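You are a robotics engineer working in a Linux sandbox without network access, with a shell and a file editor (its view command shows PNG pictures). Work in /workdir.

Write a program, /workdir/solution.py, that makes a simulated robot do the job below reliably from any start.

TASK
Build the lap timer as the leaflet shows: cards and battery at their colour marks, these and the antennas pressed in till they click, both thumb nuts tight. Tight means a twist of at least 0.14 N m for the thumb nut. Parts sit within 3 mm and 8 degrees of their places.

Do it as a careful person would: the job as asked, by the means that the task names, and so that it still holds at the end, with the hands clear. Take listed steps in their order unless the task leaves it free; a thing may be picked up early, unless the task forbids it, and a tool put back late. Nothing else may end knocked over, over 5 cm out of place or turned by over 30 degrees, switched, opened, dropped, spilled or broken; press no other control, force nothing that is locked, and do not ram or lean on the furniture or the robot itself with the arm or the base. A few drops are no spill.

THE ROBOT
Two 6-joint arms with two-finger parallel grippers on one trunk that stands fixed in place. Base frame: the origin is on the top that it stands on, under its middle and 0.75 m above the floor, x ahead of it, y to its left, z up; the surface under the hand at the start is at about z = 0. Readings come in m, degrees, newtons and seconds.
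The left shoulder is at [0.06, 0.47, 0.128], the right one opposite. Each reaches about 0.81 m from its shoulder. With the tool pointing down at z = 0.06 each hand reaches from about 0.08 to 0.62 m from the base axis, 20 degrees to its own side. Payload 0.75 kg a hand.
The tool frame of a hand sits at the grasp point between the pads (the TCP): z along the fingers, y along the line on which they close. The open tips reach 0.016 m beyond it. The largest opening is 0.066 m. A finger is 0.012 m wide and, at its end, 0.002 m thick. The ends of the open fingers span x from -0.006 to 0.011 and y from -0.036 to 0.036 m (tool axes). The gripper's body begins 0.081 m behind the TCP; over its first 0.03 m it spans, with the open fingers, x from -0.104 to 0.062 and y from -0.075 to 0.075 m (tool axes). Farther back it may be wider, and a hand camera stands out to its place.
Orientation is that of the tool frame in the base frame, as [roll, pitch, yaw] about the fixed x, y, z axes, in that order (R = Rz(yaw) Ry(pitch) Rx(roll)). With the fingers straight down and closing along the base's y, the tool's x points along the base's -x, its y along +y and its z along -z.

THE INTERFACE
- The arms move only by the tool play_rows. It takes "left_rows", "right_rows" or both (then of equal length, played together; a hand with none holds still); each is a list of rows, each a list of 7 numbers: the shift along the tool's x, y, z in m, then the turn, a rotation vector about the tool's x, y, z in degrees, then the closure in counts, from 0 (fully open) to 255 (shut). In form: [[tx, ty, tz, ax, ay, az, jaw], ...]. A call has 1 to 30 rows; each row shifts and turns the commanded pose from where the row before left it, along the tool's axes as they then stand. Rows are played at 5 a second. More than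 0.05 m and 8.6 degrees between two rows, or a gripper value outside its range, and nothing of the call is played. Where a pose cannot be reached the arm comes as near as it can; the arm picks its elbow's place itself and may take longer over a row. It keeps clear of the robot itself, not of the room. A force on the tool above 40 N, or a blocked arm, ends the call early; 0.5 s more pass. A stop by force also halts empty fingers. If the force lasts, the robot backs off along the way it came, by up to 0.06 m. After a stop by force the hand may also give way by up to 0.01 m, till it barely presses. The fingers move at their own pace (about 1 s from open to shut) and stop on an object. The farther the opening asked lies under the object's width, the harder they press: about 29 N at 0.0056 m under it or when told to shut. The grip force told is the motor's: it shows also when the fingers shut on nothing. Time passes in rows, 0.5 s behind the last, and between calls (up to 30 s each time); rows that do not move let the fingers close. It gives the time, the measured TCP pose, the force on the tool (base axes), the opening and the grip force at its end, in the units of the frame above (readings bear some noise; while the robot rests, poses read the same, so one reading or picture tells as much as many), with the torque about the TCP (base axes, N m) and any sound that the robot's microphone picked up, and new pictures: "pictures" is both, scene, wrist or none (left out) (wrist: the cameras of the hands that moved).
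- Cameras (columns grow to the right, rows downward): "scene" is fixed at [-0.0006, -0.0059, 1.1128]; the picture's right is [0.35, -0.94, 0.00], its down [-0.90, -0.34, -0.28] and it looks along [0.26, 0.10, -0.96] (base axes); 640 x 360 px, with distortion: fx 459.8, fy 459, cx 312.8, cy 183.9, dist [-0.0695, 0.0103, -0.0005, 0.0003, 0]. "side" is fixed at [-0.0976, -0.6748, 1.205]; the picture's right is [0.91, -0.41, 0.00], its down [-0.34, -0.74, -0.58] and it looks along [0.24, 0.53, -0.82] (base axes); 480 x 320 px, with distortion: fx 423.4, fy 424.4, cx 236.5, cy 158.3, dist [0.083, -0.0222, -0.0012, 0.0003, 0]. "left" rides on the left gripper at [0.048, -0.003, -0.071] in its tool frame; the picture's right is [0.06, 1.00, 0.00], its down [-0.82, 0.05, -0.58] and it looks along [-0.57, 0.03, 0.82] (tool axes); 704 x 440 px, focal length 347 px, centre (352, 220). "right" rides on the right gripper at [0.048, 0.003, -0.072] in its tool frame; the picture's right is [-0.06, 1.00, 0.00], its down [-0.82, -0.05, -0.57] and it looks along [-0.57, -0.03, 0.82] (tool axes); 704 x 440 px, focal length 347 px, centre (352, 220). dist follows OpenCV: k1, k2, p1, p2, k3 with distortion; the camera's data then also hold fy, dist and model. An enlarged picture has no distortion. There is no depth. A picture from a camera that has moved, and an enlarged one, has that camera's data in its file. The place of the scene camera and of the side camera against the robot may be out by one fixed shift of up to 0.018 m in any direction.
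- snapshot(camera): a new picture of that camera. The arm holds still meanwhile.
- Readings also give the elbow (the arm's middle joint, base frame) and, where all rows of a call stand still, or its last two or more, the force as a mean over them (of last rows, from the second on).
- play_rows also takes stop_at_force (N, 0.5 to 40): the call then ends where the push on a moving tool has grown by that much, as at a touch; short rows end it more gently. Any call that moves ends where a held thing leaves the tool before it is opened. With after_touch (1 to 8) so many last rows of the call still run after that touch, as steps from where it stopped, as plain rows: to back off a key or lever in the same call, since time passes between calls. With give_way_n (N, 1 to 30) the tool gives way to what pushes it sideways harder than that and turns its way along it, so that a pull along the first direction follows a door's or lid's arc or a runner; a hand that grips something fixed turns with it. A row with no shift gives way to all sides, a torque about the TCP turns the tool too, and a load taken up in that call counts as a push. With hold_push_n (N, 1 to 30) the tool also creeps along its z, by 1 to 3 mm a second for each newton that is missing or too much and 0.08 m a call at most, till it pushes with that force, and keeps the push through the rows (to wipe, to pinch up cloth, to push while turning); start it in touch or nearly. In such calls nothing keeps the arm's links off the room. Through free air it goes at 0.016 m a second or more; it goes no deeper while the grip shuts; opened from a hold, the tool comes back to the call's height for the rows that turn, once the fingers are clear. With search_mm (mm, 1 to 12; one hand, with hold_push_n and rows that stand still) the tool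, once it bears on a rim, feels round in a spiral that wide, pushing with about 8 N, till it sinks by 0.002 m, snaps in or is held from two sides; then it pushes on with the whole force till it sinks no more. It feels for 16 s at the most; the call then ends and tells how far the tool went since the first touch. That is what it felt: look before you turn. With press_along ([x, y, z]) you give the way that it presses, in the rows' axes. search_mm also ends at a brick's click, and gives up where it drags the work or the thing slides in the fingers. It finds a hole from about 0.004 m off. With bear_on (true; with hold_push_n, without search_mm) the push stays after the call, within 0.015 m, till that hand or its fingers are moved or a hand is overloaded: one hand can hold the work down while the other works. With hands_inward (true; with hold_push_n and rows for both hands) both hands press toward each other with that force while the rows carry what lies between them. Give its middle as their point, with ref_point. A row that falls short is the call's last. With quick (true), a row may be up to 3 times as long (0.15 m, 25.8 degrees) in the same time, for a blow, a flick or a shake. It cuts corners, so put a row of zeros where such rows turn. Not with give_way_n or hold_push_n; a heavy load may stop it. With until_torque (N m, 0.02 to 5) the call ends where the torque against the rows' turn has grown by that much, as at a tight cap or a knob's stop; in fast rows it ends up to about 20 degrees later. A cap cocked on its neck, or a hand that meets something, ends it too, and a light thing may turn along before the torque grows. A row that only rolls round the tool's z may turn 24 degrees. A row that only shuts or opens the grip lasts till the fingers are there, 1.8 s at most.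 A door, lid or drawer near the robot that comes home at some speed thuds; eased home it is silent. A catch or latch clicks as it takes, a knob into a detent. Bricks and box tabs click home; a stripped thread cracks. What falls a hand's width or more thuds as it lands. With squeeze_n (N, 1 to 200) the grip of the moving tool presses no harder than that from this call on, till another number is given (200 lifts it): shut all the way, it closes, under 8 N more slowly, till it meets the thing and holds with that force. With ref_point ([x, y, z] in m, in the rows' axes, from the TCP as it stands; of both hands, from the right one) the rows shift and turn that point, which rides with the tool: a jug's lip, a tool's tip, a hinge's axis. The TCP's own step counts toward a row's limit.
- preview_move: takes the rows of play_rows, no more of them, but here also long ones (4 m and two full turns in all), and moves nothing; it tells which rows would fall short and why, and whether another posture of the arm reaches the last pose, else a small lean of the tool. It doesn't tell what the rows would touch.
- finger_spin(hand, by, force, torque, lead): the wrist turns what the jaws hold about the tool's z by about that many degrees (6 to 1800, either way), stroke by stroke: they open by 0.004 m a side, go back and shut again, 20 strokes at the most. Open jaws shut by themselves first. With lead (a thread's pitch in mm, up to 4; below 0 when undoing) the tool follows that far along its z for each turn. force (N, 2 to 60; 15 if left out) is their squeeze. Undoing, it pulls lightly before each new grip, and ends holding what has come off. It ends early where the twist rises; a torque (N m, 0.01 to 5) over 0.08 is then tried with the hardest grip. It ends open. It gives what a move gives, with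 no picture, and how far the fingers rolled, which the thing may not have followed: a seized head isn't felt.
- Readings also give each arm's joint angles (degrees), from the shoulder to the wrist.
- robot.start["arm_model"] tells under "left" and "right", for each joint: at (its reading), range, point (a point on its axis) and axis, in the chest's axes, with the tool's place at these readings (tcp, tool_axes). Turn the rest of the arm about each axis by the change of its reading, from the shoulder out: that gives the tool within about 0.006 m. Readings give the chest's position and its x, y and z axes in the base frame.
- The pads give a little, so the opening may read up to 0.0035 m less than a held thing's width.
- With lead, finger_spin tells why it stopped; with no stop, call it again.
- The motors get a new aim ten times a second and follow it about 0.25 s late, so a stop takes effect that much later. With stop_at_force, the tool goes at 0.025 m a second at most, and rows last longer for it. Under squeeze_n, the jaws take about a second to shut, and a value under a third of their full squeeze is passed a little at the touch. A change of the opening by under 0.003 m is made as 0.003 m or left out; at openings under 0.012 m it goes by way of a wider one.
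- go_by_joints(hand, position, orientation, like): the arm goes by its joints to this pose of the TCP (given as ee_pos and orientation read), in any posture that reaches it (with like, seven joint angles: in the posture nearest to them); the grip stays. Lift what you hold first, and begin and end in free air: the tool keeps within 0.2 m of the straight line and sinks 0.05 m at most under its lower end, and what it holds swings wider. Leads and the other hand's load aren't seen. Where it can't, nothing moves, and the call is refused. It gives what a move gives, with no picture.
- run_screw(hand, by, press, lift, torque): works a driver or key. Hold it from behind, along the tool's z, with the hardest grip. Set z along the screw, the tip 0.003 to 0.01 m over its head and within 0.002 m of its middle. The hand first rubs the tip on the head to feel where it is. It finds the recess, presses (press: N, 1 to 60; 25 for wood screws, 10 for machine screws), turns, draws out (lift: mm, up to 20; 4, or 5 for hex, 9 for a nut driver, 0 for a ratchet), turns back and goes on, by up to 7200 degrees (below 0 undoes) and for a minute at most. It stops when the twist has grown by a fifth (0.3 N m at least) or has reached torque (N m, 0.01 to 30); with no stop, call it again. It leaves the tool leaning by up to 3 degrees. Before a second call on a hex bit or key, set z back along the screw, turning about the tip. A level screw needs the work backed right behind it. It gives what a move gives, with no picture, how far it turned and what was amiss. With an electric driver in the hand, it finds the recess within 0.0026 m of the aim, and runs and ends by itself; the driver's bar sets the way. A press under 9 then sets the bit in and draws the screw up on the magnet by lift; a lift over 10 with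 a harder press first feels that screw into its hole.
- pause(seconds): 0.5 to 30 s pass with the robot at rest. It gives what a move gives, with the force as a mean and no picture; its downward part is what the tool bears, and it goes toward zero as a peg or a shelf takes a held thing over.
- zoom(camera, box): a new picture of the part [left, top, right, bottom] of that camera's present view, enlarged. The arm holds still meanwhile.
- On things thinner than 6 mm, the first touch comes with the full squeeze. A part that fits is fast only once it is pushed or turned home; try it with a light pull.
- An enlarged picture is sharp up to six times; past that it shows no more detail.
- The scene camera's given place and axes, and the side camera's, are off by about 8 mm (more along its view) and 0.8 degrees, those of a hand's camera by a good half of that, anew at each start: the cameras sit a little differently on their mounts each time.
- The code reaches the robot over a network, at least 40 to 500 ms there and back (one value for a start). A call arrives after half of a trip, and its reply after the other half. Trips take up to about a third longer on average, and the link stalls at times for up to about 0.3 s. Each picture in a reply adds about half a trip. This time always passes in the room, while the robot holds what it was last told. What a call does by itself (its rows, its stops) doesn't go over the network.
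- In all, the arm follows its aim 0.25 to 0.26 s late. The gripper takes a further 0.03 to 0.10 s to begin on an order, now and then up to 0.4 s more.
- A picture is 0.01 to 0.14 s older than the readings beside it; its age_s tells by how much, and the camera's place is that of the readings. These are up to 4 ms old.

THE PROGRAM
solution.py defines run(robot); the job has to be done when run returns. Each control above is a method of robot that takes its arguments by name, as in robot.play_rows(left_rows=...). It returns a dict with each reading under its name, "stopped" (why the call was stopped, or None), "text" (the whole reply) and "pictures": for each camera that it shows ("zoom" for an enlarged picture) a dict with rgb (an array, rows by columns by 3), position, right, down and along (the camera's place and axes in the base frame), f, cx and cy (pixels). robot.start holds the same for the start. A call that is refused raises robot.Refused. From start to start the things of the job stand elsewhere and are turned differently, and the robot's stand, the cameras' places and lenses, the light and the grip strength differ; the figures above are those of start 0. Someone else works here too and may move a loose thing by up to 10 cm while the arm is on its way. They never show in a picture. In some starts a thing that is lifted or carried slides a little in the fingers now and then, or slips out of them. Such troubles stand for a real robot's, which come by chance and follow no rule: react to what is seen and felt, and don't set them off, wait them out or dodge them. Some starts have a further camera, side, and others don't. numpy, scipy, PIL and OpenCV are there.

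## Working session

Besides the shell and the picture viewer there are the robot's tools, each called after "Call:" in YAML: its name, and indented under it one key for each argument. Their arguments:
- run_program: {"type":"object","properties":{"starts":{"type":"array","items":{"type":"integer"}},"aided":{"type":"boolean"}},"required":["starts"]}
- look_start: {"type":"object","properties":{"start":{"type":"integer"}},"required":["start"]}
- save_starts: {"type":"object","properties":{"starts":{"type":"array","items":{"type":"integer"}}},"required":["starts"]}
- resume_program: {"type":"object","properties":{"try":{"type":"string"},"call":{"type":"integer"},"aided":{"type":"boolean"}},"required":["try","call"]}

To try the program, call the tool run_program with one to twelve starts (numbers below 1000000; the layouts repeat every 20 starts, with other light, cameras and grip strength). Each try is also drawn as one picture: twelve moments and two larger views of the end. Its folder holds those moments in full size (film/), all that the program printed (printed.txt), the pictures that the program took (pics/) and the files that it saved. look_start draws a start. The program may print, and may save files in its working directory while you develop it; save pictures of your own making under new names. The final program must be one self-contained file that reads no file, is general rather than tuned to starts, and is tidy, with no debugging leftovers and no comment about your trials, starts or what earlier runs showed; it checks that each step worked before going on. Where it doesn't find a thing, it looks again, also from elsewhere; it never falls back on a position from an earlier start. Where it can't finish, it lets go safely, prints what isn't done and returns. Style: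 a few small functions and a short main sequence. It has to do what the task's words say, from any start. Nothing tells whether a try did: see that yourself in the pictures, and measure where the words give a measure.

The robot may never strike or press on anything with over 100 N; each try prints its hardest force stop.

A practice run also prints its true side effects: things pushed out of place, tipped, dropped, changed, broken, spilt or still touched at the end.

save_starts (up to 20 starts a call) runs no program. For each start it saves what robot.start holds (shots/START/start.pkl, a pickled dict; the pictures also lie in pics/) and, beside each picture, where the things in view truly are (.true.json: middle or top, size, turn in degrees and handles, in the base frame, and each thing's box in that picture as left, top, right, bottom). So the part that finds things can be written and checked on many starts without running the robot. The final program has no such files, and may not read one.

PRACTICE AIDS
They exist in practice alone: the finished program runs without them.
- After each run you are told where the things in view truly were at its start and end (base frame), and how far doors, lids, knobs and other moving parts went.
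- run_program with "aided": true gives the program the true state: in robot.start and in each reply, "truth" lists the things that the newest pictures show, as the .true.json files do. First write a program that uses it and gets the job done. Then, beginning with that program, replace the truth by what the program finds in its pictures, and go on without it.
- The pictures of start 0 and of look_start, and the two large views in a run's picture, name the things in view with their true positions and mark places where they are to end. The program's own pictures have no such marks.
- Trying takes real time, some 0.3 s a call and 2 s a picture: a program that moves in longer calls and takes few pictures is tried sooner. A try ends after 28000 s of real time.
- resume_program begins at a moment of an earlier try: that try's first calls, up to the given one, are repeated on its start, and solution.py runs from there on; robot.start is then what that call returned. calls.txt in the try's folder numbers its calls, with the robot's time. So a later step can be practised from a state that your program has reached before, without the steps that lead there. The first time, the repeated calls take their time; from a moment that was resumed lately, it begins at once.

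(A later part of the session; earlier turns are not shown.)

```bash
cd /workdir && cat src/7_cell.py src/8_finding.py
```

```text
# ---------------------------------------------------------------- the workplace

BASE_CREEP = np.diag([MM, MM, 0.5 * DEG]) ** 2
SLIDE = spread([0.6, 0.05, 0.6], [0.1, 1.5, 0.1])


class Cell:
    """The robot, the parts and all that is known of them."""

    def __init__(self, robot):
        self.robot, self.belief, self.heard = robot, Belief(), ""
        self.scene_size = robot.start["pictures"]["scene"]["rgb"].shape[:2]
        self.arms = [Arm(self, "left"), Arm(self, "right")]
        self.leaflet = Thing("leaflet", LEAFLET, [resting(0, "x", 61)], 1, ("tan", 20, -114, 129, 0))
        self.cover = cover()
        self.parts = [*map(card, CARD_SLOTS), battery(), self.cover, *map(nut, range(2)), *map(antenna, range(4))]
        self.base_found, self.base_slid, self.holders, self.work, self.grip = False, False, {}, None, None

    def call(self, control, **arguments):
        try:
            reply = getattr(self.robot, control)(**arguments)
        except self.robot.Refused as refusal:
            raise Failed(str(refusal))
        if "left_ee_pos" in reply:
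            for arm in self.arms:
                arm.read(reply)
        self.heard += reply.get("heard", "")
        return reply

    def other(self, arm):
        return self.arms[arm is self.arms[0]]

    def place_of(self, part):
        if part is self.work and self.belief.carrier:
            return self.belief.part()
        return self.belief.base() @ part.seat if part.placed and self.base_found else part.pose

    def present_grip(self):
        """The grip as it is now, after any sliding in the fingers."""
        return Grip(inv(self.belief.held()), self.grip.width, self.grip.cost)

    def missing(self):
        return [part for part in self.parts if not part.placed and self.place_of(part) is None]

    def note_holders(self):
        """Boxes that take in the holders, from the parts that stand in them."""
        for part in self.parts:
            if part.pose is not None and np.allclose(part.pose[2, 2:], [1, HOLDER_TOP * MM]):
                x, y = part.holder
                self.holders[part] = part.pose, (-x, -y, -HOLDER_TOP), (x, y, 0)

    def known(self, without):
        places = ((part, self.place_of(part)) for part in (self.leaflet, *self.parts) if part is not without)
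        return [(part, pose) for part, pose in places if pose is not None]

    def floor_at(self, x, y):
        along, across, _ = apply(inv(self.belief.base()), [x, y, 0]) / MM
        if not self.base_found or abs(along) > 128 or abs(across) > 56:
            return 0
        return (PLATE_TOP + COVER_HEIGHT * (self.cover.placed and abs(across + 18) < 29)) * MM

    def travel(self, arm, goal):
        if not np.isfinite(goal).all():
            raise Failed("a pose is out of reach")
        for stop in route(self, arm, goal):
            for q in np.linspace(arm.q, stop, 2 + int(abs((stop - arm.q) * [1, 1, 1, 1, 1, 0.4]).max()))[1:]:
                arm.move(q)

    def park(self, arm):
        if abs(arm.q - PARKED)[:5].max() > 5 * DEG:
            self.travel(arm, PARKED)

    def look(self, arm):
        return View(arm.play([[0] * 6], pictures="wrist")["pictures"][arm.name])

    def screen(self, view, camera, without):
        """Tells a view what may hide things from it."""
        things = [(arm.pose() @ shift(y=side * arm.opening / 2), FINGERS[side]) for arm in self.arms for side in (1, -1)]
        things += [(pose, part.shape) for part, pose in self.known(without)]
        view.screen([(inv(camera) @ pose, shape) for pose, shape in things])

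    def showing(self, arm, q):
        """How many border points of the base the hand's camera would have in view in a posture."""
        present, arm.q = arm.q, q
        self.screen(arm.lens, arm.camera(), None)
        points, _, _ = arm.lens.samples(BASE, inv(arm.camera()) @ self.belief.base())
        arm.q = present
        return len(points)

    def see_base(self, arm, view):
        """Updates the base's place, by its own marks and by the cover once that is on."""
        def before_camera(seat=np.eye(4)):
            return lambda: inv(arm.camera()) @ self.belief.base() @ seat

        self.belief.loosen("base", BASE_CREEP)
        seen = False
        if self.cover.placed:
            self.screen(view, arm.camera(), self.cover)
            seen = self.belief.learn(view, COVER, before_camera(self.cover.seat), "base", 36 * BASE_CREEP,
                                     spread(0.7, 0.3))
        self.screen(view, arm.camera(), None)
        if not self.belief.learn(view, BASE, before_camera(), "base", (9 if seen else 36) * BASE_CREEP) and not seen:
            raise Failed("the base is not where it was")

    def see_work(self, arm, view):
        """Updates the place of the part in work, be it in a hand or lying about."""
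        self.screen(view, arm.camera(), self.work)
        jump = 50 * SLIDE if self.belief.carrier else spread([8, 8, 3], [4, 4, 10])
        if not self.belief.learn(view, self.work.shape, lambda: inv(arm.camera()) @ self.belief.part(), "part", jump):
            raise Failed(f"the {self.work.name} is not where it was")
# ---------------------------------------------------------------- finding things

NUDGES = np.array(list(itertools.product((-4, 0, 4), repeat=2)))
LOOKOUTS = (0.2, 0.12), (0.36, 0.33), (0.17, 0.3), (0.36, 0.1)


def levelled(rgb):
    """A picture with its brightness bent so that the table has a middle tone."""
    value, table = rgb.max(2) / 255, likeness(rgb / 255, "table") > 0.5
    power = np.clip(np.log(0.62) / np.log(0.99 * np.median(value[table])), 0.7, 1.8) if table.mean() > 0.03 else 1
    return np.float32(rgb * np.maximum(value, 0.02)[..., None] ** (power - 1))


def overview(cell):
    """The scene camera's picture, enlarged piece by piece and put together."""
    height, width = cell.scene_size
    boxes = [[i * width // 3, j * height // 3, (i + 1) * width // 3, (j + 1) * height // 3]
             for i in range(3) for j in range(3)]
    tiles = [cell.call("zoom", camera="scene", box=box)["pictures"]["zoom"] for box in boxes]
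    middle = tiles[4]
    whole = dict(middle, rgb=np.zeros((3 * height, 3 * width, 3), np.float32), cx=middle["cx"] + width,
                 cy=middle["cy"] + height)
    for tile in tiles:
        scale = whole["f"] / tile["f"]
        x, y = (whole[c] - 0.5 - scale * (tile[c] - 0.5) for c in ("cx", "cy"))
        cv2.warpAffine(levelled(tile["rgb"]), np.array([[scale, 0, x], [0, scale, y]]), (3 * width, 3 * height),
                       whole["rgb"], borderMode=cv2.BORDER_TRANSPARENT)
    return View(whole)


def rests_along(thing, eye, ray, floor):
    """The poses, sorted by how it rests, that a thing may have if its spot of colour lies on a ray."""
    step = np.clip(12 * MM / norm(thing.high - thing.low), 3 * DEG, 15 * DEG)
    for rest in thing.rests:
        upright = rest[2, 2] > 0.99
        poses = shift(z=floor) @ turn("z", np.arange(0, 2 * np.pi / len(thing.spins) ** upright, step)) @ rest
        spots = (poses @ np.r_[thing.spot, 1])[:, :3]
        poses[:, :3, 3] += eye + ray * (spots[:, 2:] - eye[2]) / ray[2] - spots
        yield poses


def find(cell, view, camera, thing):
    """Where a thing rests, judged from the spots of its colour that no known thing explains; or None."""
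    def merit(pose):
        score, most = view.match(thing.shape, inv(camera) @ pose, NUDGES)
        return score.max() / (most + 30)

    def refined(guess):
        axes = np.kron(np.eye(2), guess[:3, :3])
        fit = view.best_fit(thing.shape, inv(camera) @ guess, axes.T @ spread([6, 6, 2], [1, 1, 6]) @ axes)
        pose = camera @ fit.pose
        level = shift(*pose[:2, 3], guess[2, 3]) @ turn("z", heading_of(pose @ inv(guess))) @ frame(guess[:3, :3])
        return merit(pose) + fit.hits / (fit.count + 30) + 0.05 * (guess[2, 2] > 0.99), level

    eye, guesses, loose = camera[:3, 3], [], isinstance(thing, Part)
    marks = apply(inv(camera) @ cell.belief.base(), [piece.points.mean(0) for piece in BASE[2:-2]])
    cell.screen(view, camera, thing)
    for ray, angle in view.spots(thing.colour, thing.spot_size / eye[2]):
        way = camera[:3, :3] @ ray
        distance = (apply(thing.rests[0], thing.spot) - eye)[2] / min(way[2], -1e-3)
        x, y, _ = eye + way * distance
        explained = (view.hidden(ray[None] * (distance + 5 * MM))[0]
                     or loose and norm(marks - ray * marks[:, 2:], axis=1).min() < 5 * MM)
        if -0.1 < x < 0.85 and abs(y) < 0.62 and 0.55 < angle * distance / thing.spot_size < 1.9 and not explained:
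            guesses += [max(poses, key=merit) for poses in rests_along(thing, eye, way, loose * cell.floor_at(x, y))]
    quality, pose = max(map(refined, sorted(guesses, key=merit)[-8:]), key=lambda option: option[0], default=(0, None))
    return pose if quality > 0.54 else None


def find_base(cell, view, camera):
    """Finds the base together with the parts that are already on it."""
    placed = [part for part in cell.parts if part.placed]
    spots = [("blue", 14, CARD_SLOTS["blue"], 0.8, BOARD_TOP)]
    spots += [(part.colour, part.spot_size / MM, *apply(part.seat, part.spot) / MM) for part in placed[:6]]
    shape = BASE + [piece.placed(part.seat) for part in placed for piece in part.shape]
    pose = find(cell, view, camera(), Thing("base", shape, [resting(0)], 1, spots[-1]))
    if pose is not None:
        if norm(apply(pose - cell.belief.base(), BASE[0].corners), axis=1).max() > 8 * MM:
            cell.belief.restart("base", [*pose[:2, 3], heading_of(pose)], 900 * BASE_CREEP)
        cell.belief.loosen("base", 4 * BASE_CREEP)
        cell.belief.learn(view, shape, lambda: inv(camera()) @ cell.belief.base())
    cell.base_found = pose is not None


def search(cell, view, camera):
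    """Looks in one view for each thing whose place is not known; camera gives the view's pose."""
    if cell.leaflet.pose is None:
        cell.leaflet.pose = find(cell, view, camera(), cell.leaflet)
    if not cell.base_found:
        find_base(cell, view, camera)
    for part in cell.missing() if cell.base_found else ():
        part.pose = find(cell, view, camera(), part)


def survey(cell):
    """Finds everything afresh: with the scene camera, and what that leaves open with the hands' cameras."""
    for arm in cell.arms:
        cell.park(arm)
    view, cell.base_found = overview(cell), False
    for thing in (cell.leaflet, *cell.parts):
        thing.pose = None
    search(cell, view, lambda: view.told_pose @ from_vec(cell.belief.of("scene")))
    for (x, y), arm in itertools.product(LOOKOUTS, cell.arms):
        if cell.missing() or not cell.base_found:
            for q in viewpoints(cell, arm, (x, -arm.mirror * y, 0), 0.33, 1):
                cell.travel(arm, q)
                search(cell, cell.look(arm), arm.camera)
                cell.park(arm)
    if not cell.base_found:
        raise Failed("the base is not to be seen")
    cell.note_holders()


def calibrate(cell):
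    """Learns the errors of both arms and their cameras from the fingers and from views of the base."""
    survey(cell)
    for arm in cell.arms:
        cell.belief.learn(cell.look(arm), finger_edges(arm.opening), lambda: inv(arm.eye()))
        for q in viewpoints(cell, arm, apply(cell.belief.base(), [0, 0, BOARD_TOP * MM]), 0.21, 5):
            cell.travel(arm, q)
            cell.see_base(arm, cell.look(arm))
        cell.park(arm)
```

```bash
cd /workdir && cat src/9_actions.py src/A_main.py
```

```text
# ---------------------------------------------------------------- actions

SEARCH = np.array([(0, 0), (0, 0), (0, 1), (0, -1), (1, 0), (-1, 0), (1, 1), (-1, -1), (1, -1), (-1, 1)]) * 1.8 * MM
SIDESTEPS = np.array([shift(r * np.cos(a), r * np.sin(a), z) for r in (0.035, 0.06, 0.09) for z in (0, 0.04)
                      for a in np.arange(12) * np.pi / 6])
NUT_OPENING, NUT_GRIP_HEIGHT = 30 * MM, 18.5 * MM
SNUG, TIGHT, HARDEST_TWIST = 0.08, 0.145, 0.25


def way_out(T):
    """Up and back from a tool pose, in the plane of the pads."""
    way = UP - T[:3, 2]
    return unit(way - T[:3, 1] * (way @ T[:3, 1]))


def holds(arm, grip):
    return -4 * MM < arm.opening - grip.width < 1.5 * MM


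def close_in(cell, arm, grip, way):
    """Brings the open hand round the part in work, looking as it goes, and shuts it."""
    def backed(distance):
        return arm.backed(arm.solve(cell.belief.part() @ grip.tool), distance, way)

    arm.grip(grip.opening)
    cell.travel(arm, backed(55 * MM))
    planned = cell.belief.part()
    cell.see_work(arm, cell.look(arm))
    if norm((cell.belief.part() - planned)[:3, 3]) > 25 * MM:
        raise Failed(f"the {cell.work.name} has moved")
    approach = Approach(arm, backed(26 * MM) - backed(0))
    approach.settle(arm.pose(backed(26 * MM)), 2 * MM, 2)
    cell.see_work(arm, cell.look(arm))
    if approach.settle(cell.belief.part() @ grip.tool, 1.2 * MM, 3) > 3.5 * MM:
        raise Failed(f"the hand did not get round the {cell.work.name}")
    arm.grip(0)
    if not holds(arm, grip):
        arm.grip(grip.opening)
        arm.move(backed(30 * MM))
        raise Failed(f"the fingers missed the {cell.work.name}")
    cell.belief.hand_to(arm, grip)
    cell.grip = grip


def let_go(cell, arm, way):
    arm.relax()
    arm.grip(cell.grip.opening)
    arm.move(arm.backed(arm.q, 35 * MM, way))


def grasp(cell, arm, grip, pose):
    cell.grip = grip
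    cell.park(cell.other(arm))
    cell.belief.follow(pose, spread([5, 5, 0.5], [1, 1, 5]))
    close_in(cell, arm, grip, way_out(pose @ grip.tool))
    cell.work.pose = None


def take(cell, arm, grip, pose):
    grasp(cell, arm, grip, pose)
    arm.move(arm.backed(arm.q, 20 * MM))
    arm.move(arm.backed(arm.q, 35 * MM))


def hand_over(cell, giver, grip, spin):
    belief, taker, old = cell.belief, cell.other(giver), cell.grip
    cell.travel(giver, Planner(cell, cell.work).meeting(giver, belief.held(), spin @ grip.tool))
    giver.relax()
    belief.loosen("part", SLIDE)
    cell.see_work(giver, cell.look(giver))
    belief.after = belief.after @ spin
    close_in(cell, taker, grip, -(belief.part() @ grip.tool)[:3, 2])
    taker.relax()
    giver.grip(old.opening)
    giver.move(giver.backed(giver.q, 60 * MM, -giver.pose()[:3, 2]))
    belief.loosen("part", 4 * SLIDE)
    cell.park(giver)


def release(cell, arm):
    """Lets go of the part where it stands, draws back, and returns the pose in which it is then seen."""
    cell.belief.follow(cell.belief.part(), spread([1.5, 1.5, 3], 2))
    let_go(cell, arm, way_out(arm.pose()))
    cell.see_work(arm, cell.look(arm))
    return cell.belief.part()


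def set_down(cell, arm, spot):
    cell.travel(arm, arm.backed(arm.solve(spot @ inv(cell.belief.held())), 25 * MM))
    cell.belief.loosen("part", SLIDE)
    cell.see_work(arm, cell.look(arm))
    arm.move(arm.solve(shift(z=-2 * MM) @ spot @ inv(cell.belief.held())))
    release(cell, arm)
    cell.work.pose = spot


def size_up(cell, arm, lookout):
    """Looks at the held part and the base from a posture; if little of the base shows there, first from close by."""
    base_shows = cell.showing(arm, lookout) > 40
    if not base_shows:
        q = arm.solve(SIDESTEPS @ arm.pose(lookout))
        q = q[in_range(q)]
        q = q[Room(cell, cell.work).gaps(load_balls(cell, arm, q)).min(0) > 12 * MM]
        if not len(q):
            raise Failed("there is no view of the base")
        steps = norm((arm.pose(q) - arm.pose(lookout))[:, :3, 3], axis=1)
        cell.travel(arm, q[np.argmax([min(cell.showing(arm, p), 150) for p in q] / (0.1 + steps))])
        cell.see_base(arm, cell.look(arm))
    cell.travel(arm, lookout)
    view = cell.look(arm)
    cell.belief.loosen("part", SLIDE)
    cell.see_work(arm, view)
    if base_shows:
        cell.see_base(arm, view)


def went_in(cell, approach, goal):
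    """Bears down lightly; if the part sinks past the rim, it is lowered all the way or pressed till it clicks."""
    arm, part, foot, cell.heard = approach.arm, cell.work, cell.belief.held()[:3, 3], ""
    approach.land(goal)
    approach.press(goal, foot, 8 if part.clicks else 4)
    rim = part.seat[2, 3] + part.rim
    if "snap" in cell.heard:
        return True
    if cell.belief.part()[2, 3] > rim - 1.8 * MM:
        cell.belief.touch(rim)
        return False
    if part.clicks:
        return any(approach.press(goal, foot, force) or "snap" in cell.heard for force in range(12, 37, 4))
    arm.move(arm.solve(shift(z=-part.rim) @ arm.pose()))
    return True


def insert(cell, arm, spin):
    """Lowers the held part on its place, feels for the way in, and presses it home."""
    belief, part = cell.belief, cell.work

    def tool(height, x=0, y=0):
        return belief.base() @ shift(x, y, height) @ part.seat @ spin @ inv(belief.held())

    cell.park(cell.other(arm))
    approach = Approach(arm, arm.backed(arm.solve(tool(part.rim)), part.hover + 2 * MM) - arm.solve(tool(part.rim)))
    for x, y in SEARCH:
        size_up(cell, arm, arm.backed(arm.solve(tool(part.rim + part.hover)), 15 * MM))
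        approach.settle(tool(part.rim + 5 * MM, x, y), 0.7 * MM, 3)
        if went_in(cell, approach, tool(part.rim - 2 * MM, x, y)):
            break
        arm.relax()
        arm.move(arm.backed(arm.q, part.hover))
    else:
        raise Failed(f"the {part.name} does not go in")
    if part.clicks:
        belief.follow(belief.part(), SLIDE)
        let_go(cell, arm, way_out(arm.pose()))
    else:
        miss = to_vec(inv(belief.base() @ part.seat @ spin) @ release(cell, arm))
        if norm(miss[:2]) > 4 * MM or miss[2] > 8 * MM:
            raise Failed(f"the {part.name} is not in its place")
    part.placed = True


def turning_post(cell, seat):
    """The cost, the arm and its rolls at the start and end of a stroke, for the arm with most room to turn a nut."""
    options, room, rolls = [(np.inf, None, 0, 0)], Room(cell, cell.work), np.arange(-160, 161, 5) * DEG
    for arm in cell.arms:
        q = np.tile(arm.solve(seat @ shift(z=30 * MM) @ DOWN), (len(rolls), 1))
        q[:, 5] = rolls * arm.mirror
        clear = np.isfinite(strain(q)) & (room.gaps(arm.balls(q, NUT_OPENING)).min(0) > 12 * MM)
        for run in np.split(np.arange(len(rolls)), np.flatnonzero(np.diff(clear)) + 1):
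            if clear[run[0]] and len(run) > 20:
                options.append((np.median(strain(q[run])) + 60 / len(run) + norm(q[0, 1]), arm, *q[run[[0, -1]], 5]))
    return min(options, key=lambda option: option[0])


def make_room(cell):
    """Slides the base a little way by its cover, so that a hand gets room to turn the nut in work."""
    nut, cover, base = cell.work, cell.cover, cell.belief.base()
    others, plate = Room(cell, None, with_base=False), box_balls(*extent(BASE[:1]))
    steps = [step for step in SIDESTEPS[:12] if others.gaps(carry(step @ base, plate))[1:].min() > 5 * MM]
    costs = [turning_post(cell, step @ base @ nut.seat)[0] for step in steps]
    if cell.base_slid or np.isinf(min(costs, default=np.inf)):
        raise Failed(f"no hand has room to turn the {nut.name}")
    cell.work, cover.pose = cover, base @ cover.seat
    arm, grip, pose = Planner(cell, cover).first_hold()
    grasp(cell, arm, grip, pose)
    cell.belief.follow(pose, SLIDE)
    cell.work, cell.base_slid, goal = nut, True, arm.solve(steps[np.argmin(costs)] @ arm.pose())
    arm.relax()
    arm.ease_to(arm.aim_for(goal, goal - arm.q))
    let_go(cell, arm, way_out(arm.pose()))
    survey(cell)


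def stand_over(cell, arm, roll):
    """The posture with the wrist's axis on that of the nut in work and the finger tips just above the cover."""
    x, y, _ = cell.belief.part()[:3, 3]
    return np.r_[arm.solve(shift(x, y, cell.work.seat[2, 3] + NUT_GRIP_HEIGHT) @ DOWN)[:5], roll]


def stroke(cell, arm, roll, rows, limit, off_axis=0):
    """Comes down on the nut, grips and rolls the wrist, and rises again; tells whether the twist grew to the limit."""
    arm.move(arm.backed(stand_over(cell, arm, roll), 22 * MM))
    cell.belief.loosen("part", spread([1.5, 1.5, 0.7], 0.1))
    cell.see_work(arm, cell.look(arm))
    q = stand_over(cell, arm, roll)
    Approach(arm, arm.backed(q, 18 * MM) - q).settle(arm.pose(q) @ shift(-off_axis), 1.1 * MM, 3)
    arm.relax()
    arm.grip(0)
    if not holds(arm, cell.work.grips[0]):
        raise Failed(f"the fingers missed the {cell.work.name}")
    stop = arm.play([[0, 0, 0, 0, 0, angle] for angle in rows], until_torque=limit)["stopped"]
    arm.relax()
    arm.grip(NUT_OPENING)
    arm.move(arm.backed(arm.q, 22 * MM))
    return "torque" in (stop or "")


def tighten(cell):
    """Runs the nut down till it is snug, twists it with the middle of the pads till it is tight, and adds a margin."""
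    _, arm, first, last = turning_post(cell, cell.place_of(cell.work))
    if not arm:
        return make_room(cell)
    cell.belief.follow(cell.place_of(cell.work) @ shift(z=3 * MM), spread([3, 3, 2], 0.5))
    cell.park(cell.other(arm))
    arm.grip(NUT_OPENING)
    cell.travel(arm, arm.backed(stand_over(cell, arm, first), 22 * MM))
    long, short = [20] * round(abs(last - first) / DEG / 20 - 0.4), [4] * 10
    for _ in range(11 * 18 // len(long)):
        if stroke(cell, arm, first, long, SNUG) and stroke(cell, arm, first, short, TIGHT, PAD[0]):
            for _ in range(3):
                stroke(cell, arm, first, short, HARDEST_TWIST, PAD[0])
            cell.work.slack = False
            return
    raise Failed(f"the {cell.work.name} does not get tight")
# ---------------------------------------------------------------- the job

def advance(cell, part):
    """Takes the next step that brings a part nearer to its place."""
    carrier = cell.belief.carrier
    if part.placed:
        return tighten(cell)
    if not carrier:
        if part.pose is None:
            raise Failed(f"the {part.name} is not to be seen")
        return take(cell, *Planner(cell, part).first_hold())
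    cost, action, arguments = Planner(cell, part).onward(carrier, cell.present_grip())
    if np.isinf(cost):
        raise Failed(f"the {part.name} cannot be brought to its place")
    action(cell, *arguments)


def stand_back(cell):
    """Takes the strain off both arms, opens hands that carry nothing and draws them back."""
    belief = cell.belief
    if belief.carrier and not holds(belief.carrier, cell.grip):
        belief.follow(belief.part(), SLIDE)
    for arm in sorted(cell.arms, key=lambda arm: arm is belief.carrier):
        if abs(arm.q - PARKED)[:5].max() > 5 * DEG:
            arm.relax()
            if arm is not belief.carrier:
                arm.grip(arm.opening + 10 * MM)
            arm.move(arm.backed(arm.q, 40 * MM, UP if arm is belief.carrier else -arm.pose()[:3, 2]))


def fit(cell, part):
    """Brings one part to its place; after a mishap it looks at everything anew and goes on from there."""
    mishaps = 0
    while not part.done():
        cell.work = part
        try:
            if mishaps:
                stand_back(cell)
                survey(cell)
            while not part.done():
                advance(cell, part)
        except Failed as trouble:
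            print(f"{part.name}: {trouble}")
            mishaps += 1
            if mishaps > 5:
                raise
            if cell.grip:
                cell.grip.cost += 0.7


def give_up(cell):
    """Lays what is still held on a free place of the table."""
    stand_back(cell)
    arm = cell.belief.carrier
    if arm:
        planner = Planner(cell, cell.work)
        spots = planner.free_spots(cell.belief.part()[:3, :3])
        set_down(cell, arm, spots[planner.effort(arm, cell.present_grip(), spots).argmin()])


def attempt(step, *arguments):
    try:
        step(*arguments)
    except Failed as trouble:
        print(trouble)
        return False
    return True


def build(cell):
    for arm in cell.arms:
        arm.move(tucked(arm.q))
        arm.move(PARKED)
    if not any(attempt(calibrate, cell) for _ in range(3)):
        raise Failed("the arms could not take their bearings")
    survey(cell)
    for part in cell.parts:
        fit(cell, part)


def run(robot):
    cell = Cell(robot)
    if not attempt(build, cell):
        attempt(give_up, cell)
        print("Not done:", ", ".join(part.name for part in cell.parts if not part.done()))
    for arm in cell.arms:
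        attempt(cell.park, arm)
```

```bash
cd /workdir && cat src/3_vision.py dev.py devrun.py lg.py rd.py t6.py
```

```text
# ---------------------------------------------------------------- vision

HUES = {"red": (3, 12), "orange": (24, 11), "yellow": (52, 12), "blue": (220, 22), "purple": (278, 25),
        "brass": (39, 14), "tan": (37, 12), "green": (125, 40)}


def likeness(rgb, colour, lenient=True):
    """How well each pixel fits a named colour, from 0 to 1. Leniently, brass may glare and black have a cast."""
    hsv = cv2.cvtColor(np.ascontiguousarray(rgb, np.float32), cv2.COLOR_RGB2HSV)
    hue, saturation, value = np.moveaxis(hsv, -1, 0)
    if colour == "dark":
        return ramp(value, 0.55, 0.4) * ramp(saturation * value - 0.05 * lenient, 0.11, 0.05)
    if colour == "table":
        return ramp(abs(hue - 118), 60, 48) * ramp(saturation, 0.04, 0.1)
    middle, width = HUES[colour]
    off = abs((hue - middle + 180) % 360 - 180)
    like = ramp(off, width + 6, width - 2) * ramp(saturation, 0.22, 0.38) * ramp(value, 0.15, 0.3)
    if lenient and colour == "brass":
        return np.maximum(like, ramp(value, 0.78, 0.86) * np.maximum(ramp(hue, 70, 62), ramp(saturation, 0.17, 0.13)))
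    return like


class View:
    """One picture. Poses of things are given in the camera's axes."""

    def __init__(self, picture):
        self.image = picture["rgb"].astype(np.float32) / 255
        self.focal, self.centre = picture["f"], np.array([picture["cx"], picture["cy"]]) - 0.5
        axes = np.array([picture["right"], picture["down"], picture["along"]]).T
        self.told_pose = frame(Rotation.from_matrix(axes).as_matrix(), picture["position"])
        self.blockers, self.maps = [], {}

    def pixels(self, T, points):
        seen = apply(T, points)
        return seen[..., :2] / np.maximum(seen[..., 2:], 1e-3) * self.focal + self.centre

    def screen(self, things):
        """Takes note of the poses and shapes of what may hide things."""
        self.blockers = [(inv(T), body, self.pixels(T, body.corners)) for T, shape in things for body in shape
                         if isinstance(body, Solid)]

    def hidden(self, points):
        uv, hidden = self.pixels(np.eye(4), points), np.zeros(len(points), bool)
        for back, body, corners in self.blockers:
            near = ((uv > corners.min(0) - 4) & (uv < corners.max(0) + 4)).all(1)
            if near.any():
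                hidden[near] |= body.hides(back[:3, 3], apply(back, points[near]), 0.7 * MM)
        return hidden

    def colour_map(self, colour):
        if colour not in self.maps:
            self.maps[colour] = cv2.GaussianBlur(likeness(cv2.GaussianBlur(self.image, (0, 0), 0.8), colour), (0, 0), 2)
        return self.maps[colour]

    def spots(self, colour, angle):
        """Rays to the middles of the spots of a colour, and their sizes as angles; angle is the size looked for."""
        blurred = cv2.GaussianBlur(self.colour_map(colour), (0, 0), angle * self.focal / 11)
        for level in (0.15, 0.32):
            _, _, stats, middles = cv2.connectedComponentsWithStats(np.uint8(blurred > level))
            rays = np.c_[(middles[1:] - self.centre) / self.focal, np.ones(len(middles) - 1)]
            yield from zip(rays, np.sqrt(stats[1:, cv2.CC_STAT_AREA]) / self.focal)

    def border(self, part, T):
        """Points on a part's border as seen from here, and the outward way at each in the picture."""
        if isinstance(part, Solid):
            uv = self.pixels(T, part.corners)
            ring = cv2.convexHull(uv.astype(np.float32), returnPoints=False)[:, 0]
            ring = np.r_[ring, ring[0]]
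            steps = np.diff(uv[ring], axis=0)
            way = np.r_[0, np.cumsum(norm(steps, axis=1))]
            at = np.linspace(1e-6, way[-1], int(np.clip(way[-1] / 3, 12, 120)), endpoint=False)
            points = np.stack([np.interp(at, way, c) for c in part.corners[ring].T], 1)
            along, outward = steps[np.searchsorted(way, at) - 1], self.pixels(T, points) - uv.mean(0)
        else:
            visible = unit(inv(T)[:3, 3] - part.points) @ part.facing > 0.3
            points, way_out = part.points[visible], part.outward[visible] * 1e-4
            uv = self.pixels(T, points)
            along = self.pixels(T, points + np.cross(part.facing, way_out)) - uv
            outward = self.pixels(T, points + way_out) - uv
        across = unit(along[:, ::-1] * [1, -1])
        return points, across * np.sign((across * outward).sum(1))[:, None]

    def samples(self, shape, T):
        """The border points of a shape that are in plain view, their outward ways and their colours."""
        parts = [k for k, part in enumerate(shape) if part.colour]
        borders = [self.border(shape[k], T) for k in parts]
        points, across = (np.vstack(a) for a in zip(*borders))
        owner = np.repeat(parts, [len(b[0]) for b in borders])
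        uv, eye = self.pixels(T, points), inv(T)[:3, 3]
        free = (uv > 3).all(1) & (uv < np.array(self.image.shape[1::-1]) - 4).all(1) & (apply(T, points)[:, 2] > 0.02)
        for k, part in enumerate(shape):
            if isinstance(part, Solid):
                free &= (owner == k) | ~part.hides(eye, points, -0.2 * MM)
        free &= ~self.hidden(apply(T, points))
        return points[free], across[free], np.array([part.colour or "" for part in shape])[owner[free]]

    def edges(self, uv, across, colours, reach):
        """For each point, how far out the picture's edge of that colour lies, and how sure that is."""
        t = np.arange(-reach - 4, reach + 4.01, 0.5)
        line, sideways = uv[:, None] + t[:, None] * across[:, None], (across[:, ::-1] * [1, -1])[:, None]
        profile = sum(cv2.remap(self.image, (line + s * sideways).astype(np.float32), None, cv2.INTER_LINEAR,
                                borderMode=cv2.BORDER_REPLICATE) for s in (-1, 0, 1)) / 3
        slope, light_slope = (norm(gaussian_filter1d(p, 1.4, axis=1, order=1), axis=2) for p in (profile, profile**2.6))
        score = (slope >= np.roll(slope, 1, 1)) & (slope > np.roll(slope, -1, 1)) & (abs(t) <= reach)
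        score = score * slope / (slope + 0.03) * np.exp(-0.5 * (t / reach) ** 2)
        for colour in set(colours) - {"any"}:
            inside, outside = (likeness(profile[colours == colour], colour, lenient) for lenient in (True, False))
            outside = np.minimum(np.roll(outside, -4, 1), np.roll(outside, -7, 1))
            score[colours == colour] *= np.roll(inside, 4, 1) * (1 - 0.85 * outside)
        rows, best = np.arange(len(uv)), score.argmax(1)
        near = (best[:, None] + np.arange(-2, 3)).clip(1, len(t) - 2)
        peak = near[rows, light_slope[rows[:, None], near].argmax(1)]
        a, b, c = (light_slope[rows, peak + k] for k in (-1, 0, 1))
        fine = (0.25 * (a - c) / np.minimum(a - 2 * b + c, -1e-9)).clip(-0.4, 0.4)
        return t[peak] + fine, ramp(score[rows, best], 0.1, 0.4)

    def match(self, shape, T, moves=np.zeros((1, 2))):
        """How well the colours fit a pose, for each of some moves across the picture, and the most they could."""
        points, across, colours = self.samples(shape, T)
        uv, score = self.pixels(T, points), np.zeros(len(moves))
        for colour, side in itertools.product(set(colours) - {"any"}, (1, -1)):
            probes = (moves[:, None] + (uv - 3 * side * across)[colours == colour]).astype(np.float32)
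            score += side * cv2.remap(self.colour_map(colour), probes, None, cv2.INTER_LINEAR).sum(1)
        return score, (colours != "any").sum()

    def slide(self, shape, T, span):
        """Moves a pose across the picture, by up to span pixels, to where the colours fit best."""
        moves = np.array(list(itertools.product(np.arange(-span, span + 1.0, 3), repeat=2)))
        move = moves[((1 + self.match(shape, T, moves)[0]) * (1 - 0.2 * (moves**2).sum(1) / span**2)).argmax()]
        return shift(*move * T[2, 3] / self.focal) @ T

    def fit(self, shape, guess, doubt, start=None, reaches=(12, 8, 5, 3, 2, 2)):
        """Lays a shape's borders on the picture's edges; doubt is the covariance of the guess."""
        T, prior = guess if start is None else start, inv(doubt)
        for reach in reaches:
            points, across, colours = self.samples(shape, T)
            if len(points) < 8:
                return Fit(T, doubt, 0, 8)
            uv = self.pixels(T, points)
            offset, sure = self.edges(uv, across, colours, reach)
            goal = uv + offset[:, None] * across
            for scale in np.array([1, 0.5, 0.25, 0.25]) * reach:
                miss, seen = ((goal - self.pixels(T, points)) * across).sum(1), apply(T, points)
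                pull = self.focal / seen[:, 2:] * np.c_[across, -(across * seen[:, :2]).sum(1) / seen[:, 2]] @ T[:3, :3]
                J = np.c_[pull, np.cross(points, pull)]
                weight = sure / (1 + (miss / max(scale, 0.7)) ** 2) ** 2 / max(1.5, scale) ** 2
                H = J.T @ (weight[:, None] * J) + prior
                T = T @ from_vec(np.linalg.solve(H, J.T @ (weight * miss) - prior @ to_vec(inv(guess) @ T)))
        hits = int(((sure > 0.3) & (abs(miss) < 1.3)).sum())
        return Fit(T, inv(H), hits, len(points))

    def noise(self, shape, T):
        """Covariance of a fit's steady errors: blurred edges make a small thing's distance and turn unsure."""
        low, high = extent(shape)
        sizes, distance = np.sort(high - low), norm(T[:3, 3])
        blur = 1.5 * distance / self.focal
        ray = np.r_[T[:3, 3] @ T[:3, :3], 0, 0, 0] * blur / sizes[1]
        return spread(0.3 * blur / MM, blur / sizes[2] / DEG) + np.outer(ray, ray)

    def best_fit(self, shape, guess, doubt):
        """A fit that searches as widely as the guess is doubtful."""
        span = 3 * np.sqrt(np.trace(doubt[:3, :3])) * self.focal / norm(guess[:3, 3])
        fits = [self.fit(shape, guess, doubt, reaches=(8, 5, 3, 2, 2))]
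        if span > 12:
            fits += [self.fit(shape, guess, doubt, self.slide(shape, shift(z=depth * MM) @ guess, min(span, 90)),
                              (20, 12, 8, 5, 3, 2, 2)) for depth in (-12, 0, 12)]
        return max(fits, key=lambda fit: fit.hits)


class Fit:
    """A fitted pose, its covariance, and how many of how many border points met an edge."""

    def __init__(self, pose, doubt, hits, count):
        self.pose, self.doubt, self.hits, self.count, self.share = pose, doubt, hits, count, hits / count
        self.good = hits > 6 + 0.35 * count
"""development shim: logging, overlays, checkpoints"""
import sys,os,pickle,time,traceback,json
sys.path.insert(0,'/workdir')
import core
from core import *
from dbg import show,mmdeg
class S: txt=None; n=0; k=0; t=0; truth={}; last=None; pics=True; cell=None
def say(*a): print(f'{S.n:4d}',*a,file=S.txt)
def r1(v): return ' '.join('%.1f'%x for x in np.ravel(v))
_call=Cell.call
def call(s,control,**kw):
    S.n+=1
    try: r=_call(s,control,**kw)
    except Failed as e: S.n-=1; say('note refused' if 'found no way' in str(e) else 'REFUSED '+control+str(e)[:300]); raise
    if 'time' in r: S.t=r['time']; S.last=r
    for t in r.get('truth',[]): S.truth.setdefault(t['name'],{})[S.n,len(S.truth.get(t['name'],{}))]=t
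    d={k:v for k,v in r.items() if k!='pictures'}; d.update(call=control,kw=kw,n=S.n); pickle.dump(d,S.pk); S.pk.flush()
    if 'until_torque' in kw:
        a=[a for a in s.arms if a.name+'_rows' in kw][0]; say('   twist Tz',r[a.name+'_torque'][2],'w',r[a.name+'_gripper_width'],r[a.name+'_grip_force'],'nut at',r1((inv(a.pose())@s.belief.part())[:3,3]/MM))
    if r.get('stopped') or r.get('heard'): say('  !',control,r.get('stopped') or '',r.get('heard') or '')
    return r
Cell.call=call
_learn=Belief.learn
def learn(s,view,shape,fn,name=None,*a,**kw):
    fits=[]; bf=view.best_fit
    args=[]
    def spy(*a): args.append(a); fits.append(bf(*a)); return fits[-1]
    view.best_fit=spy; g=fn(); ok=_learn(s,view,shape,fn,name,*a,**kw); del view.best_fit
    T=fn(); f=min(fits,key=lambda f:norm(to_vec(inv(T)@f.pose)*[1,1,1,.02,.02,.02]))
    tag='base' if shape[0] is BASE[0] else 'fingers' if not isinstance(shape[0],Solid) else 'cover' if shape is COVER else 'part'
    say(f'   see {tag} {f.hits}/{f.count}',"" if ok else "BAD",'J%d'%(f is not fits[0]) if len(fits)>1 else '',r1(mmdeg(inv(g)@f.pose)),'| res',r1(mmdeg(inv(T)@f.pose)))
    if S.pics and view.image.shape[1]<1000: cv2.imwrite(f'd{S.n:04d}_{tag}.jpg',show(view,[(shape,f.pose)],1.5),[1,80])
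    if view.image.shape[1]<1000 and (f.share<.62 or f is not fits[0]): pickle.dump((np.uint8(view.image*255+.5),view.focal,view.centre,view.blockers,args),open(f'f{S.n:04d}_{tag}.pk','wb'))
    return ok
Belief.learn=learn
def wrap(name,describe=lambda *a:''):
    f=getattr(core,name)
    def g(*a,**k):
        say(f't{S.t:.0f}',name.upper(),describe(*a)); return f(*a,**k)
    setattr(core,name,g)
def gr(T): return f'tilt{np.arccos(min(1,-T[2,2]))/DEG:.0f}'
wrap('take',lambda c,a,g,p:f'{c.work.name} {a.name} w{g.width/MM:.0f} {gr(p@g.tool)} at {r1(p[:3,3]/MM)}')
for n in ('hand_over','set_down','insert','calibrate','tighten','stand_back','make_room','give_up'):
    if hasattr(core,n): wrap(n)
_survey=core.survey
def survey(cell):
    say(f't{S.t:.0f} SURVEY'); _survey(cell)
    say('  base',r1(cell.belief.of('base')/[MM,MM,DEG]),'|',' '.join(f"{p.name[:2]}{'' if P[2,2]>.9 else '_'}({P[0,3]/MM:.0f},{P[1,3]/MM:.0f})" for p,P in cell.known(None) if not p.placed),'missing',[p.name for p in cell.missing()])
core.survey=survey
_over=core.overview
def overview(cell):
    v=_over(cell); cv2.imwrite(f'd{S.n:04d}_over.jpg',(v.image[:,:,::-1]*255).astype(np.uint8),[1,80]); return v
core.overview=overview
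def where(cell):
    b=cell.belief; P=inv(b.base()@cell.work.seat)@b.part(); return r1(P[:3,3]/MM)+' tilt %.1f'%(np.arccos(min(1,P[2,2]))/DEG)
_land=Approach.land
def land(s,T):
    _land(s,T); say('   land',r1((s.arm.pose()-T)[:3,3]/MM))
Approach.land=land
_press=Approach.press
def press(s,T,point,force):
    _press(s,T,point,force); say('   press',force,where(s.arm.cell),'F',r1(S.last[s.arm.name+'_contact_force']))
Approach.press=press
_grip=Arm.grip
def grip(s,o,*a,**k):
    _grip(s,o,*a,**k)
    if not o: say('   shut %.1f'%(s.opening/MM))
Arm.grip=grip
_release=core.release
def release(cell,arm):
    P=_release(cell,arm); say('   released',where(cell)); return P
core.release=release
_tighten=core.tighten
def tighten(cell):
    checkpoint(cell,'n%d'%cell.parts.index(cell.work)); _tighten(cell)
core.tighten=tighten
def nuts():
    return [(t['centre'],t['yaw']) for t in S.last.get('truth',[]) if t['name'] in('timer base','thumb nut') and t['centre'][2]>.02]
_stroke=core.stroke
def stroke(cell,arm,roll,rows,limit,*a):
    r=_stroke(cell,arm,roll,rows,limit,*a)
    say('  stroke',limit,'turned %.0f of %d'%(abs(arm.q[5]-roll)/DEG,sum(rows)),r); return r
core.stroke=stroke
_see_work=Cell.see_work
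def see_work(s,arm,view):
    _see_work(s,arm,view)
    if s.work.placed and s.work.slack: say('   nut',where(s),nuts())
Cell.see_work=see_work
def checkpoint(cell,tag):
    r=cell.robot; cell.robot=None; pickle.dump((cell,S.n,S.t),open(f'ck_{tag}.pk','wb')); cell.robot=r; say(f't{S.t:.0f} CHECKPOINT',tag)
_fit=core.fit
def fit(cell,part):
    if not part.done(): checkpoint(cell,cell.parts.index(part))
    if cell.parts.index(part)>=S.stop: raise KeyboardInterrupt
    _fit(cell,part)
core.fit=fit
_Failed=Failed.__init__ #
def finit(s,*a): _Failed(s,*a); 'found no way' in str(a) or say('FAILED',*[str(x)[:200] for x in a])
Failed.__init__=finit
def begin(stop=99,pics=True):
    S.txt=open('log.txt','w',buffering=1); S.pk=open('log.pk','wb'); S.stop=stop; S.pics=pics
def restore(robot,path):
    cell,S.n,S.t=pickle.load(open('/workdir/runs/'+path,'rb')); cell.robot=robot
    fresh=Cell.__new__(Cell); 
    for p,f in zip(cell.parts,[*map(card, CARD_SLOTS), battery(), cover(), *map(nut, range(2)), *map(antenna, range(4))]):
        p.__dict__.update({n:x for n,x in f.__dict__.items() if n not in('pose','placed','slack','shape')}); p.shape=f.shape
    for a in cell.arms:
        if not hasattr(a,'lens'): a.lens=View(pickle.load(open('/workdir/shots/0/start.pkl','rb'))['pictures'][a.name])
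    cell.base_slid=getattr(cell,'base_slid',False); cell.leaflet.shape=LEAFLET; cell.scene_size=(360,640)
    say('resumed at',S.t,robot.start['time']); return cell
def guarded(f,*a):
    try: f(*a)
    except KeyboardInterrupt: say('STOP')
    except Failed as e: say('GAVE UP',e)
    except Exception: traceback.print_exc(file=S.txt)
    say(f't{S.t:.0f} END')
import sys; sys.path.insert(0,'/workdir')
import dev,core
def run(robot):
    dev.begin(); dev.guarded(core.run,robot)
"""brief view of logs: lg.py RUN [pattern]"""
import sys,glob,re
for d in sorted(glob.glob(f'/workdir/runs/{sys.argv[1]}*'),key=lambda d:int(d.split('start')[1])):
    out=[]; lands=0
    for l in open(d+'/log.txt'):
        w=l.split()
        if len(w)<2: continue
        if w[1]=='land': lands+=1
        elif 'TAKE' in l: out.append(f"\n  {w[0]} "+' '.join(w[3:w.index('at')]))
        elif w[1]=='press': out.append(f"p{w[2]}:{w[5]}" + (f"({w[3]},{w[4]})" if w[2] in('8','4') else ''))
        elif w[1]=='stroke':
            if w[-1]=='True' or w[2]!='0.08': out.append(f"s{w[2][1:]}:{w[4]}{w[-1][0]}")
            else: out.append('.')
        elif w[1]=='!' and 'torque grew' in l: pass
        elif w[1]=='!' and w[-1]=='snap' and len(w)==4: out.append('SNAP')
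        elif w[1]=='!': out.append('['+' '.join(w[3:])[:70]+']')
        elif w[1] in('FAILED','GAVE','REFUSED'): out.append(f'<{w[0]} '+' '.join(w[1:])[:80]+'>')
        elif w[1] in('released','note'): out.append(' '.join(w[1:]))
        elif 'BAD' in l: out.append(f'BAD{w[0]}{w[2]}{w[3]}')
        elif len(w)>2 and w[2] in('HAND_OVER','SET_DOWN','SURVEY','TIGHTEN','MAKE_ROOM','GIVE_UP'): out.append(w[2][:4])
        elif len(w)>2 and w[2]=='END': out.append(f'END {w[0]} {w[1]} lands {lands}')
        elif 'Error' in l: out.append(l.strip())
    print(d.split('/')[-1],' '.join(out))
import pickle
def load(run):
    f=open(f'/workdir/runs/{run}/log.pk','rb'); L={}
    while True:
        try: d=pickle.load(f); L[d['n']]=d
        except EOFError: return L
"""kinematic dry run"""
from offline import *
import sys,core
core.FRICTION[:]=0; core.SAG[:]=0
def go(s,aim):
    if not np.isfinite(aim).all(): raise Failed('out of reach')
    if not in_range(aim): LOG.append('LIMIT%s'%(aim/DEG).round())
    s.aim=s.q=aim; N[0]+=1
Arm.go=go
def press(s,T,point,force):
    if force>15: s.arm.cell.heard+='snap'
Approach.press=press
def grip(s,o,*a): s.opening=o if o else W[0]
Arm.grip=grip
Cell.look=lambda s,a:None; Cell.see_base=Cell.see_work=lambda *a:None
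ci=core.close_in
def close_in_(cell,arm,grip,way):
    W[0]=grip.width; T=cell.belief.part()@grip.tool
    LOG.append(f"{arm.name[0].upper()}w{grip.width/MM:.0f}t{np.arccos(min(1,-T[2,2]))/DEG:.0f}{'c' if T[2,0]<-.1 else ''}"); ci(cell,arm,grip,way)
core.close_in=close_in_
rl=core.release
def release_(cell,arm):
    T=arm.pose(); g=Room(cell,cell.work).gaps(arm.balls(arm.q,cell.grip.opening)).min()
    LOG.append(f">t{np.arccos(min(1,-T[2,2]))/DEG:.0f}g{g/MM:.0f}"); return rl(cell,arm)
core.release=release_
def tighten_(cell):
    cell.belief.follow(cell.place_of(cell.work),spread(1,1)); _,arm,a,b=turning_post(cell,cell.place_of(cell.work))
    if not arm: LOG.append('SLIDE'); return make_room(cell)
    LOG.append(f'T{arm.name[0]}{abs(a-b)/DEG:.0f}')
    cell.park(cell.other(arm)); arm.grip(NUT_OPENING); cell.travel(arm, arm.backed(stand_over(cell, arm, a), 22 * MM)); arm.q=arm.backed(stand_over(cell, arm, a+np.sign(b-a)*40*DEG), 22 * MM); cell.work.slack=False
core.tighten=tighten_
def ease(s,aim):
    d=(s.pose(aim)-s.pose())[:2,3]; LOG.append(str((d/MM).round())); s.cell.belief.of('base')[:2]+=d; s.q=s.aim=aim
Arm.ease_to=ease; core.survey=lambda c:[c.park(a) for a in c.arms]
su=core.size_up
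def size_up_(cell,arm,q):
    n=cell.showing(arm,q)
    if n<=40:
        sb=Cell.see_base; Cell.see_base=lambda c,a,v: LOG.append(f'P{c.showing(a,a.q)}'); su(cell,arm,q); Cell.see_base=sb
    else: su(cell,arm,q)
core.size_up=size_up_
W=[0]
for k in map(int,sys.argv[1:]):
    cell=pickle.load(open(f'v/cell{k}.pk','rb')); t0=time.time(); LOG=[]; N=[0]
    fresh=Cell(Fake(k))
    for p,f in zip(cell.parts,fresh.parts): p.__dict__.update({n:x for n,x in f.__dict__.items() if n!="pose"})
    cell.base_slid=False
    for a,f in zip(cell.arms,fresh.arms): a.lens=f.lens
    try:
        for arm in cell.arms:
            V=viewpoints(cell, arm, apply(cell.belief.base(), [0, 0, BOARD_TOP * MM]), 0.21, 5); LOG.append(str(len(V)))
            for q in V: cell.travel(arm,q)
            cell.park(arm)
    except Failed as e: LOG.append('CAL FAIL '+str(e))
    for part in cell.parts:
        LOG.append(' '+part.name[:2]+':'); cell.work=part
        try:
            for i in range(8):
                if part.done(): break
                advance(cell,part)
            else: LOG.append('LOOP')
        except Failed as e:
            LOG.append('FAIL('+str(e)+')'); part.placed=True; cell.belief.follow(np.eye(4),spread(1,1))
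            for a in cell.arms: a.q=PARKED
    print(k,f'{time.time()-t0:.0f}s',N[0],''.join(LOG),flush=True)
```

```bash
cd /workdir && grep -n "TAKE\|FAILED\|REFUSED\|!\|refused" runs/028_start209/log.txt | sed -n '/thumb nut 2/,$p' | head -50; echo; grep -n "TAKE\|FAILED\|REFUSED\|! \|refused" runs/028_start219/log.txt | sed -n '/thumb nut 1/,$p' | grep -v "torque grew" | head -70
```

```text
305: 711 t1070 TAKE thumb nut 2 right w20 tilt15 at 163.0 -373.6 -0.0
307: 719 note refused
309: 722 note refused
312: 724 note refused
313: 725 note refused
314: 726 note refused
315: 727 note refused
317: 728 note refused
318: 729 note refused
319: 730 note refused
320: 731 note refused
322: 732 note refused
323: 733 note refused
324: 734 note refused
325: 735 note refused
327: 736 FAILED the hand did not get round the thumb nut 2
332: 750 t1126 TAKE thumb nut 2 right w20 tilt30 at 162.8 -372.9 -0.0
334: 757   ! go_by_joints stopped (right hand): the arm was blocked (hand on the robot's body); the commanded pose is now the measured one 
335: 757 FAILED stopped (right hand): the arm was blocked (hand on the robot's body); the commanded pose is now the measured one
340: 771 t1168 TAKE thumb nut 2 right w20 tilt0 at 162.9 -372.9 -0.0
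341: 773 note refused
343: 776   ! go_by_joints stopped (right hand): the arm was blocked (hand on the robot's body); the commanded pose is now the measured one 
344: 776 FAILED stopped (right hand): the arm was blocked (hand on the robot's body); the commanded pose is now the measured one
349: 789 t1209 TAKE thumb nut 2 right w20 tilt15 at 162.8 -372.8 -0.0
351: 796 note refused
353: 799 note refused
356: 801 note refused
357: 802 note refused
358: 803 note refused
359: 804 note refused
361: 805 note refused
362: 806 note refused
363: 807 note refused
364: 808 note refused
366: 809 note refused
367: 810 note refused
368: 811 note refused
369: 812 note refused
371: 813 FAILED the hand did not get round the thumb nut 2
376: 827 t1289 TAKE thumb nut 2 right w20 tilt30 at 162.9 -372.8 -0.0
378: 836   ! go_by_joints stopped (right hand): the arm was blocked (hand on the robot's body); the commanded pose is now the measured one 
379: 836 FAILED stopped (right hand): the arm was blocked (hand on the robot's body); the commanded pose is now the measured one
384: 850 t1333 TAKE thumb nut 2 right w20 tilt30 at 162.9 -372.7 -0.0
386: 857   ! go_by_joints stopped (right hand): the arm was blocked (hand on the robot's body); the commanded pose is now the measured one 
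387: 857 FAILED stopped (right hand): the arm was blocked (hand on the robot's body); the commanded pose is now the measured one

165: 427 t683 TAKE thumb nut 1 right w20 tilt15 at 170.9 -399.0 -0.0
167: 431 note refused
168: 432 note refused
169: 433 note refused
171: 435 note refused
172: 436 note refused
173: 437 note refused
176: 439 note refused
177: 440 note refused
178: 441 note refused
179: 442 note refused
181: 443 note refused
182: 444 note refused
183: 445 note refused
184: 446 note refused
186: 447 note refused
187: 448 note refused
188: 449 note refused
189: 450 note refused
191: 451 FAILED the hand did not get round the thumb nut 1
196: 464 t748 TAKE thumb nut 1 right w20 tilt30 at 170.8 -399.9 -0.0
197: 465 note refused
199: 467 note refused
200: 468 note refused
201: 469 note refused
202: 470 note refused
204: 471 note refused
205: 472 note refused
206: 473 note refused
207: 474 note refused
210: 476 note refused
211: 477 note refused
212: 478 note refused
213: 479 note refused
215: 480 note refused
216: 481 note refused
217: 482 note refused
218: 483 note refused
220: 484 note refused
221: 485 note refused
222: 486 note refused
223: 487 note refused
225: 488 FAILED the hand did not get round the thumb nut 1
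230: 501 t853 TAKE thumb nut 1 right w20 tilt15 at 170.7 -400.1 -0.0
232: 505 note refused
233: 506 note refused
234: 507 note refused
236: 509 note refused
237: 510 note refused
238: 511 note refused
241: 513 note refused
242: 514 note refused
243: 515 note refused
244: 516 note refused
246: 517 note refused
247: 518 note refused
248: 519 note refused
250: 520 note refused
251: 521 note refused
252: 522 note refused
253: 523 note refused
255: 524 FAILED the hand did not get round the thumb nut 1
260: 537 t949 TAKE thumb nut 1 right w20 tilt0 at 264.8 -281.6 -0.0
364: 762 t1344 TAKE thumb nut 2 right w20 tilt15 at 170.5 -400.3 -0.0
366: 766 note refused
367: 767 note refused
368: 768 note refused
370: 770 note refused
371: 771 note refused
372: 772 note refused
```

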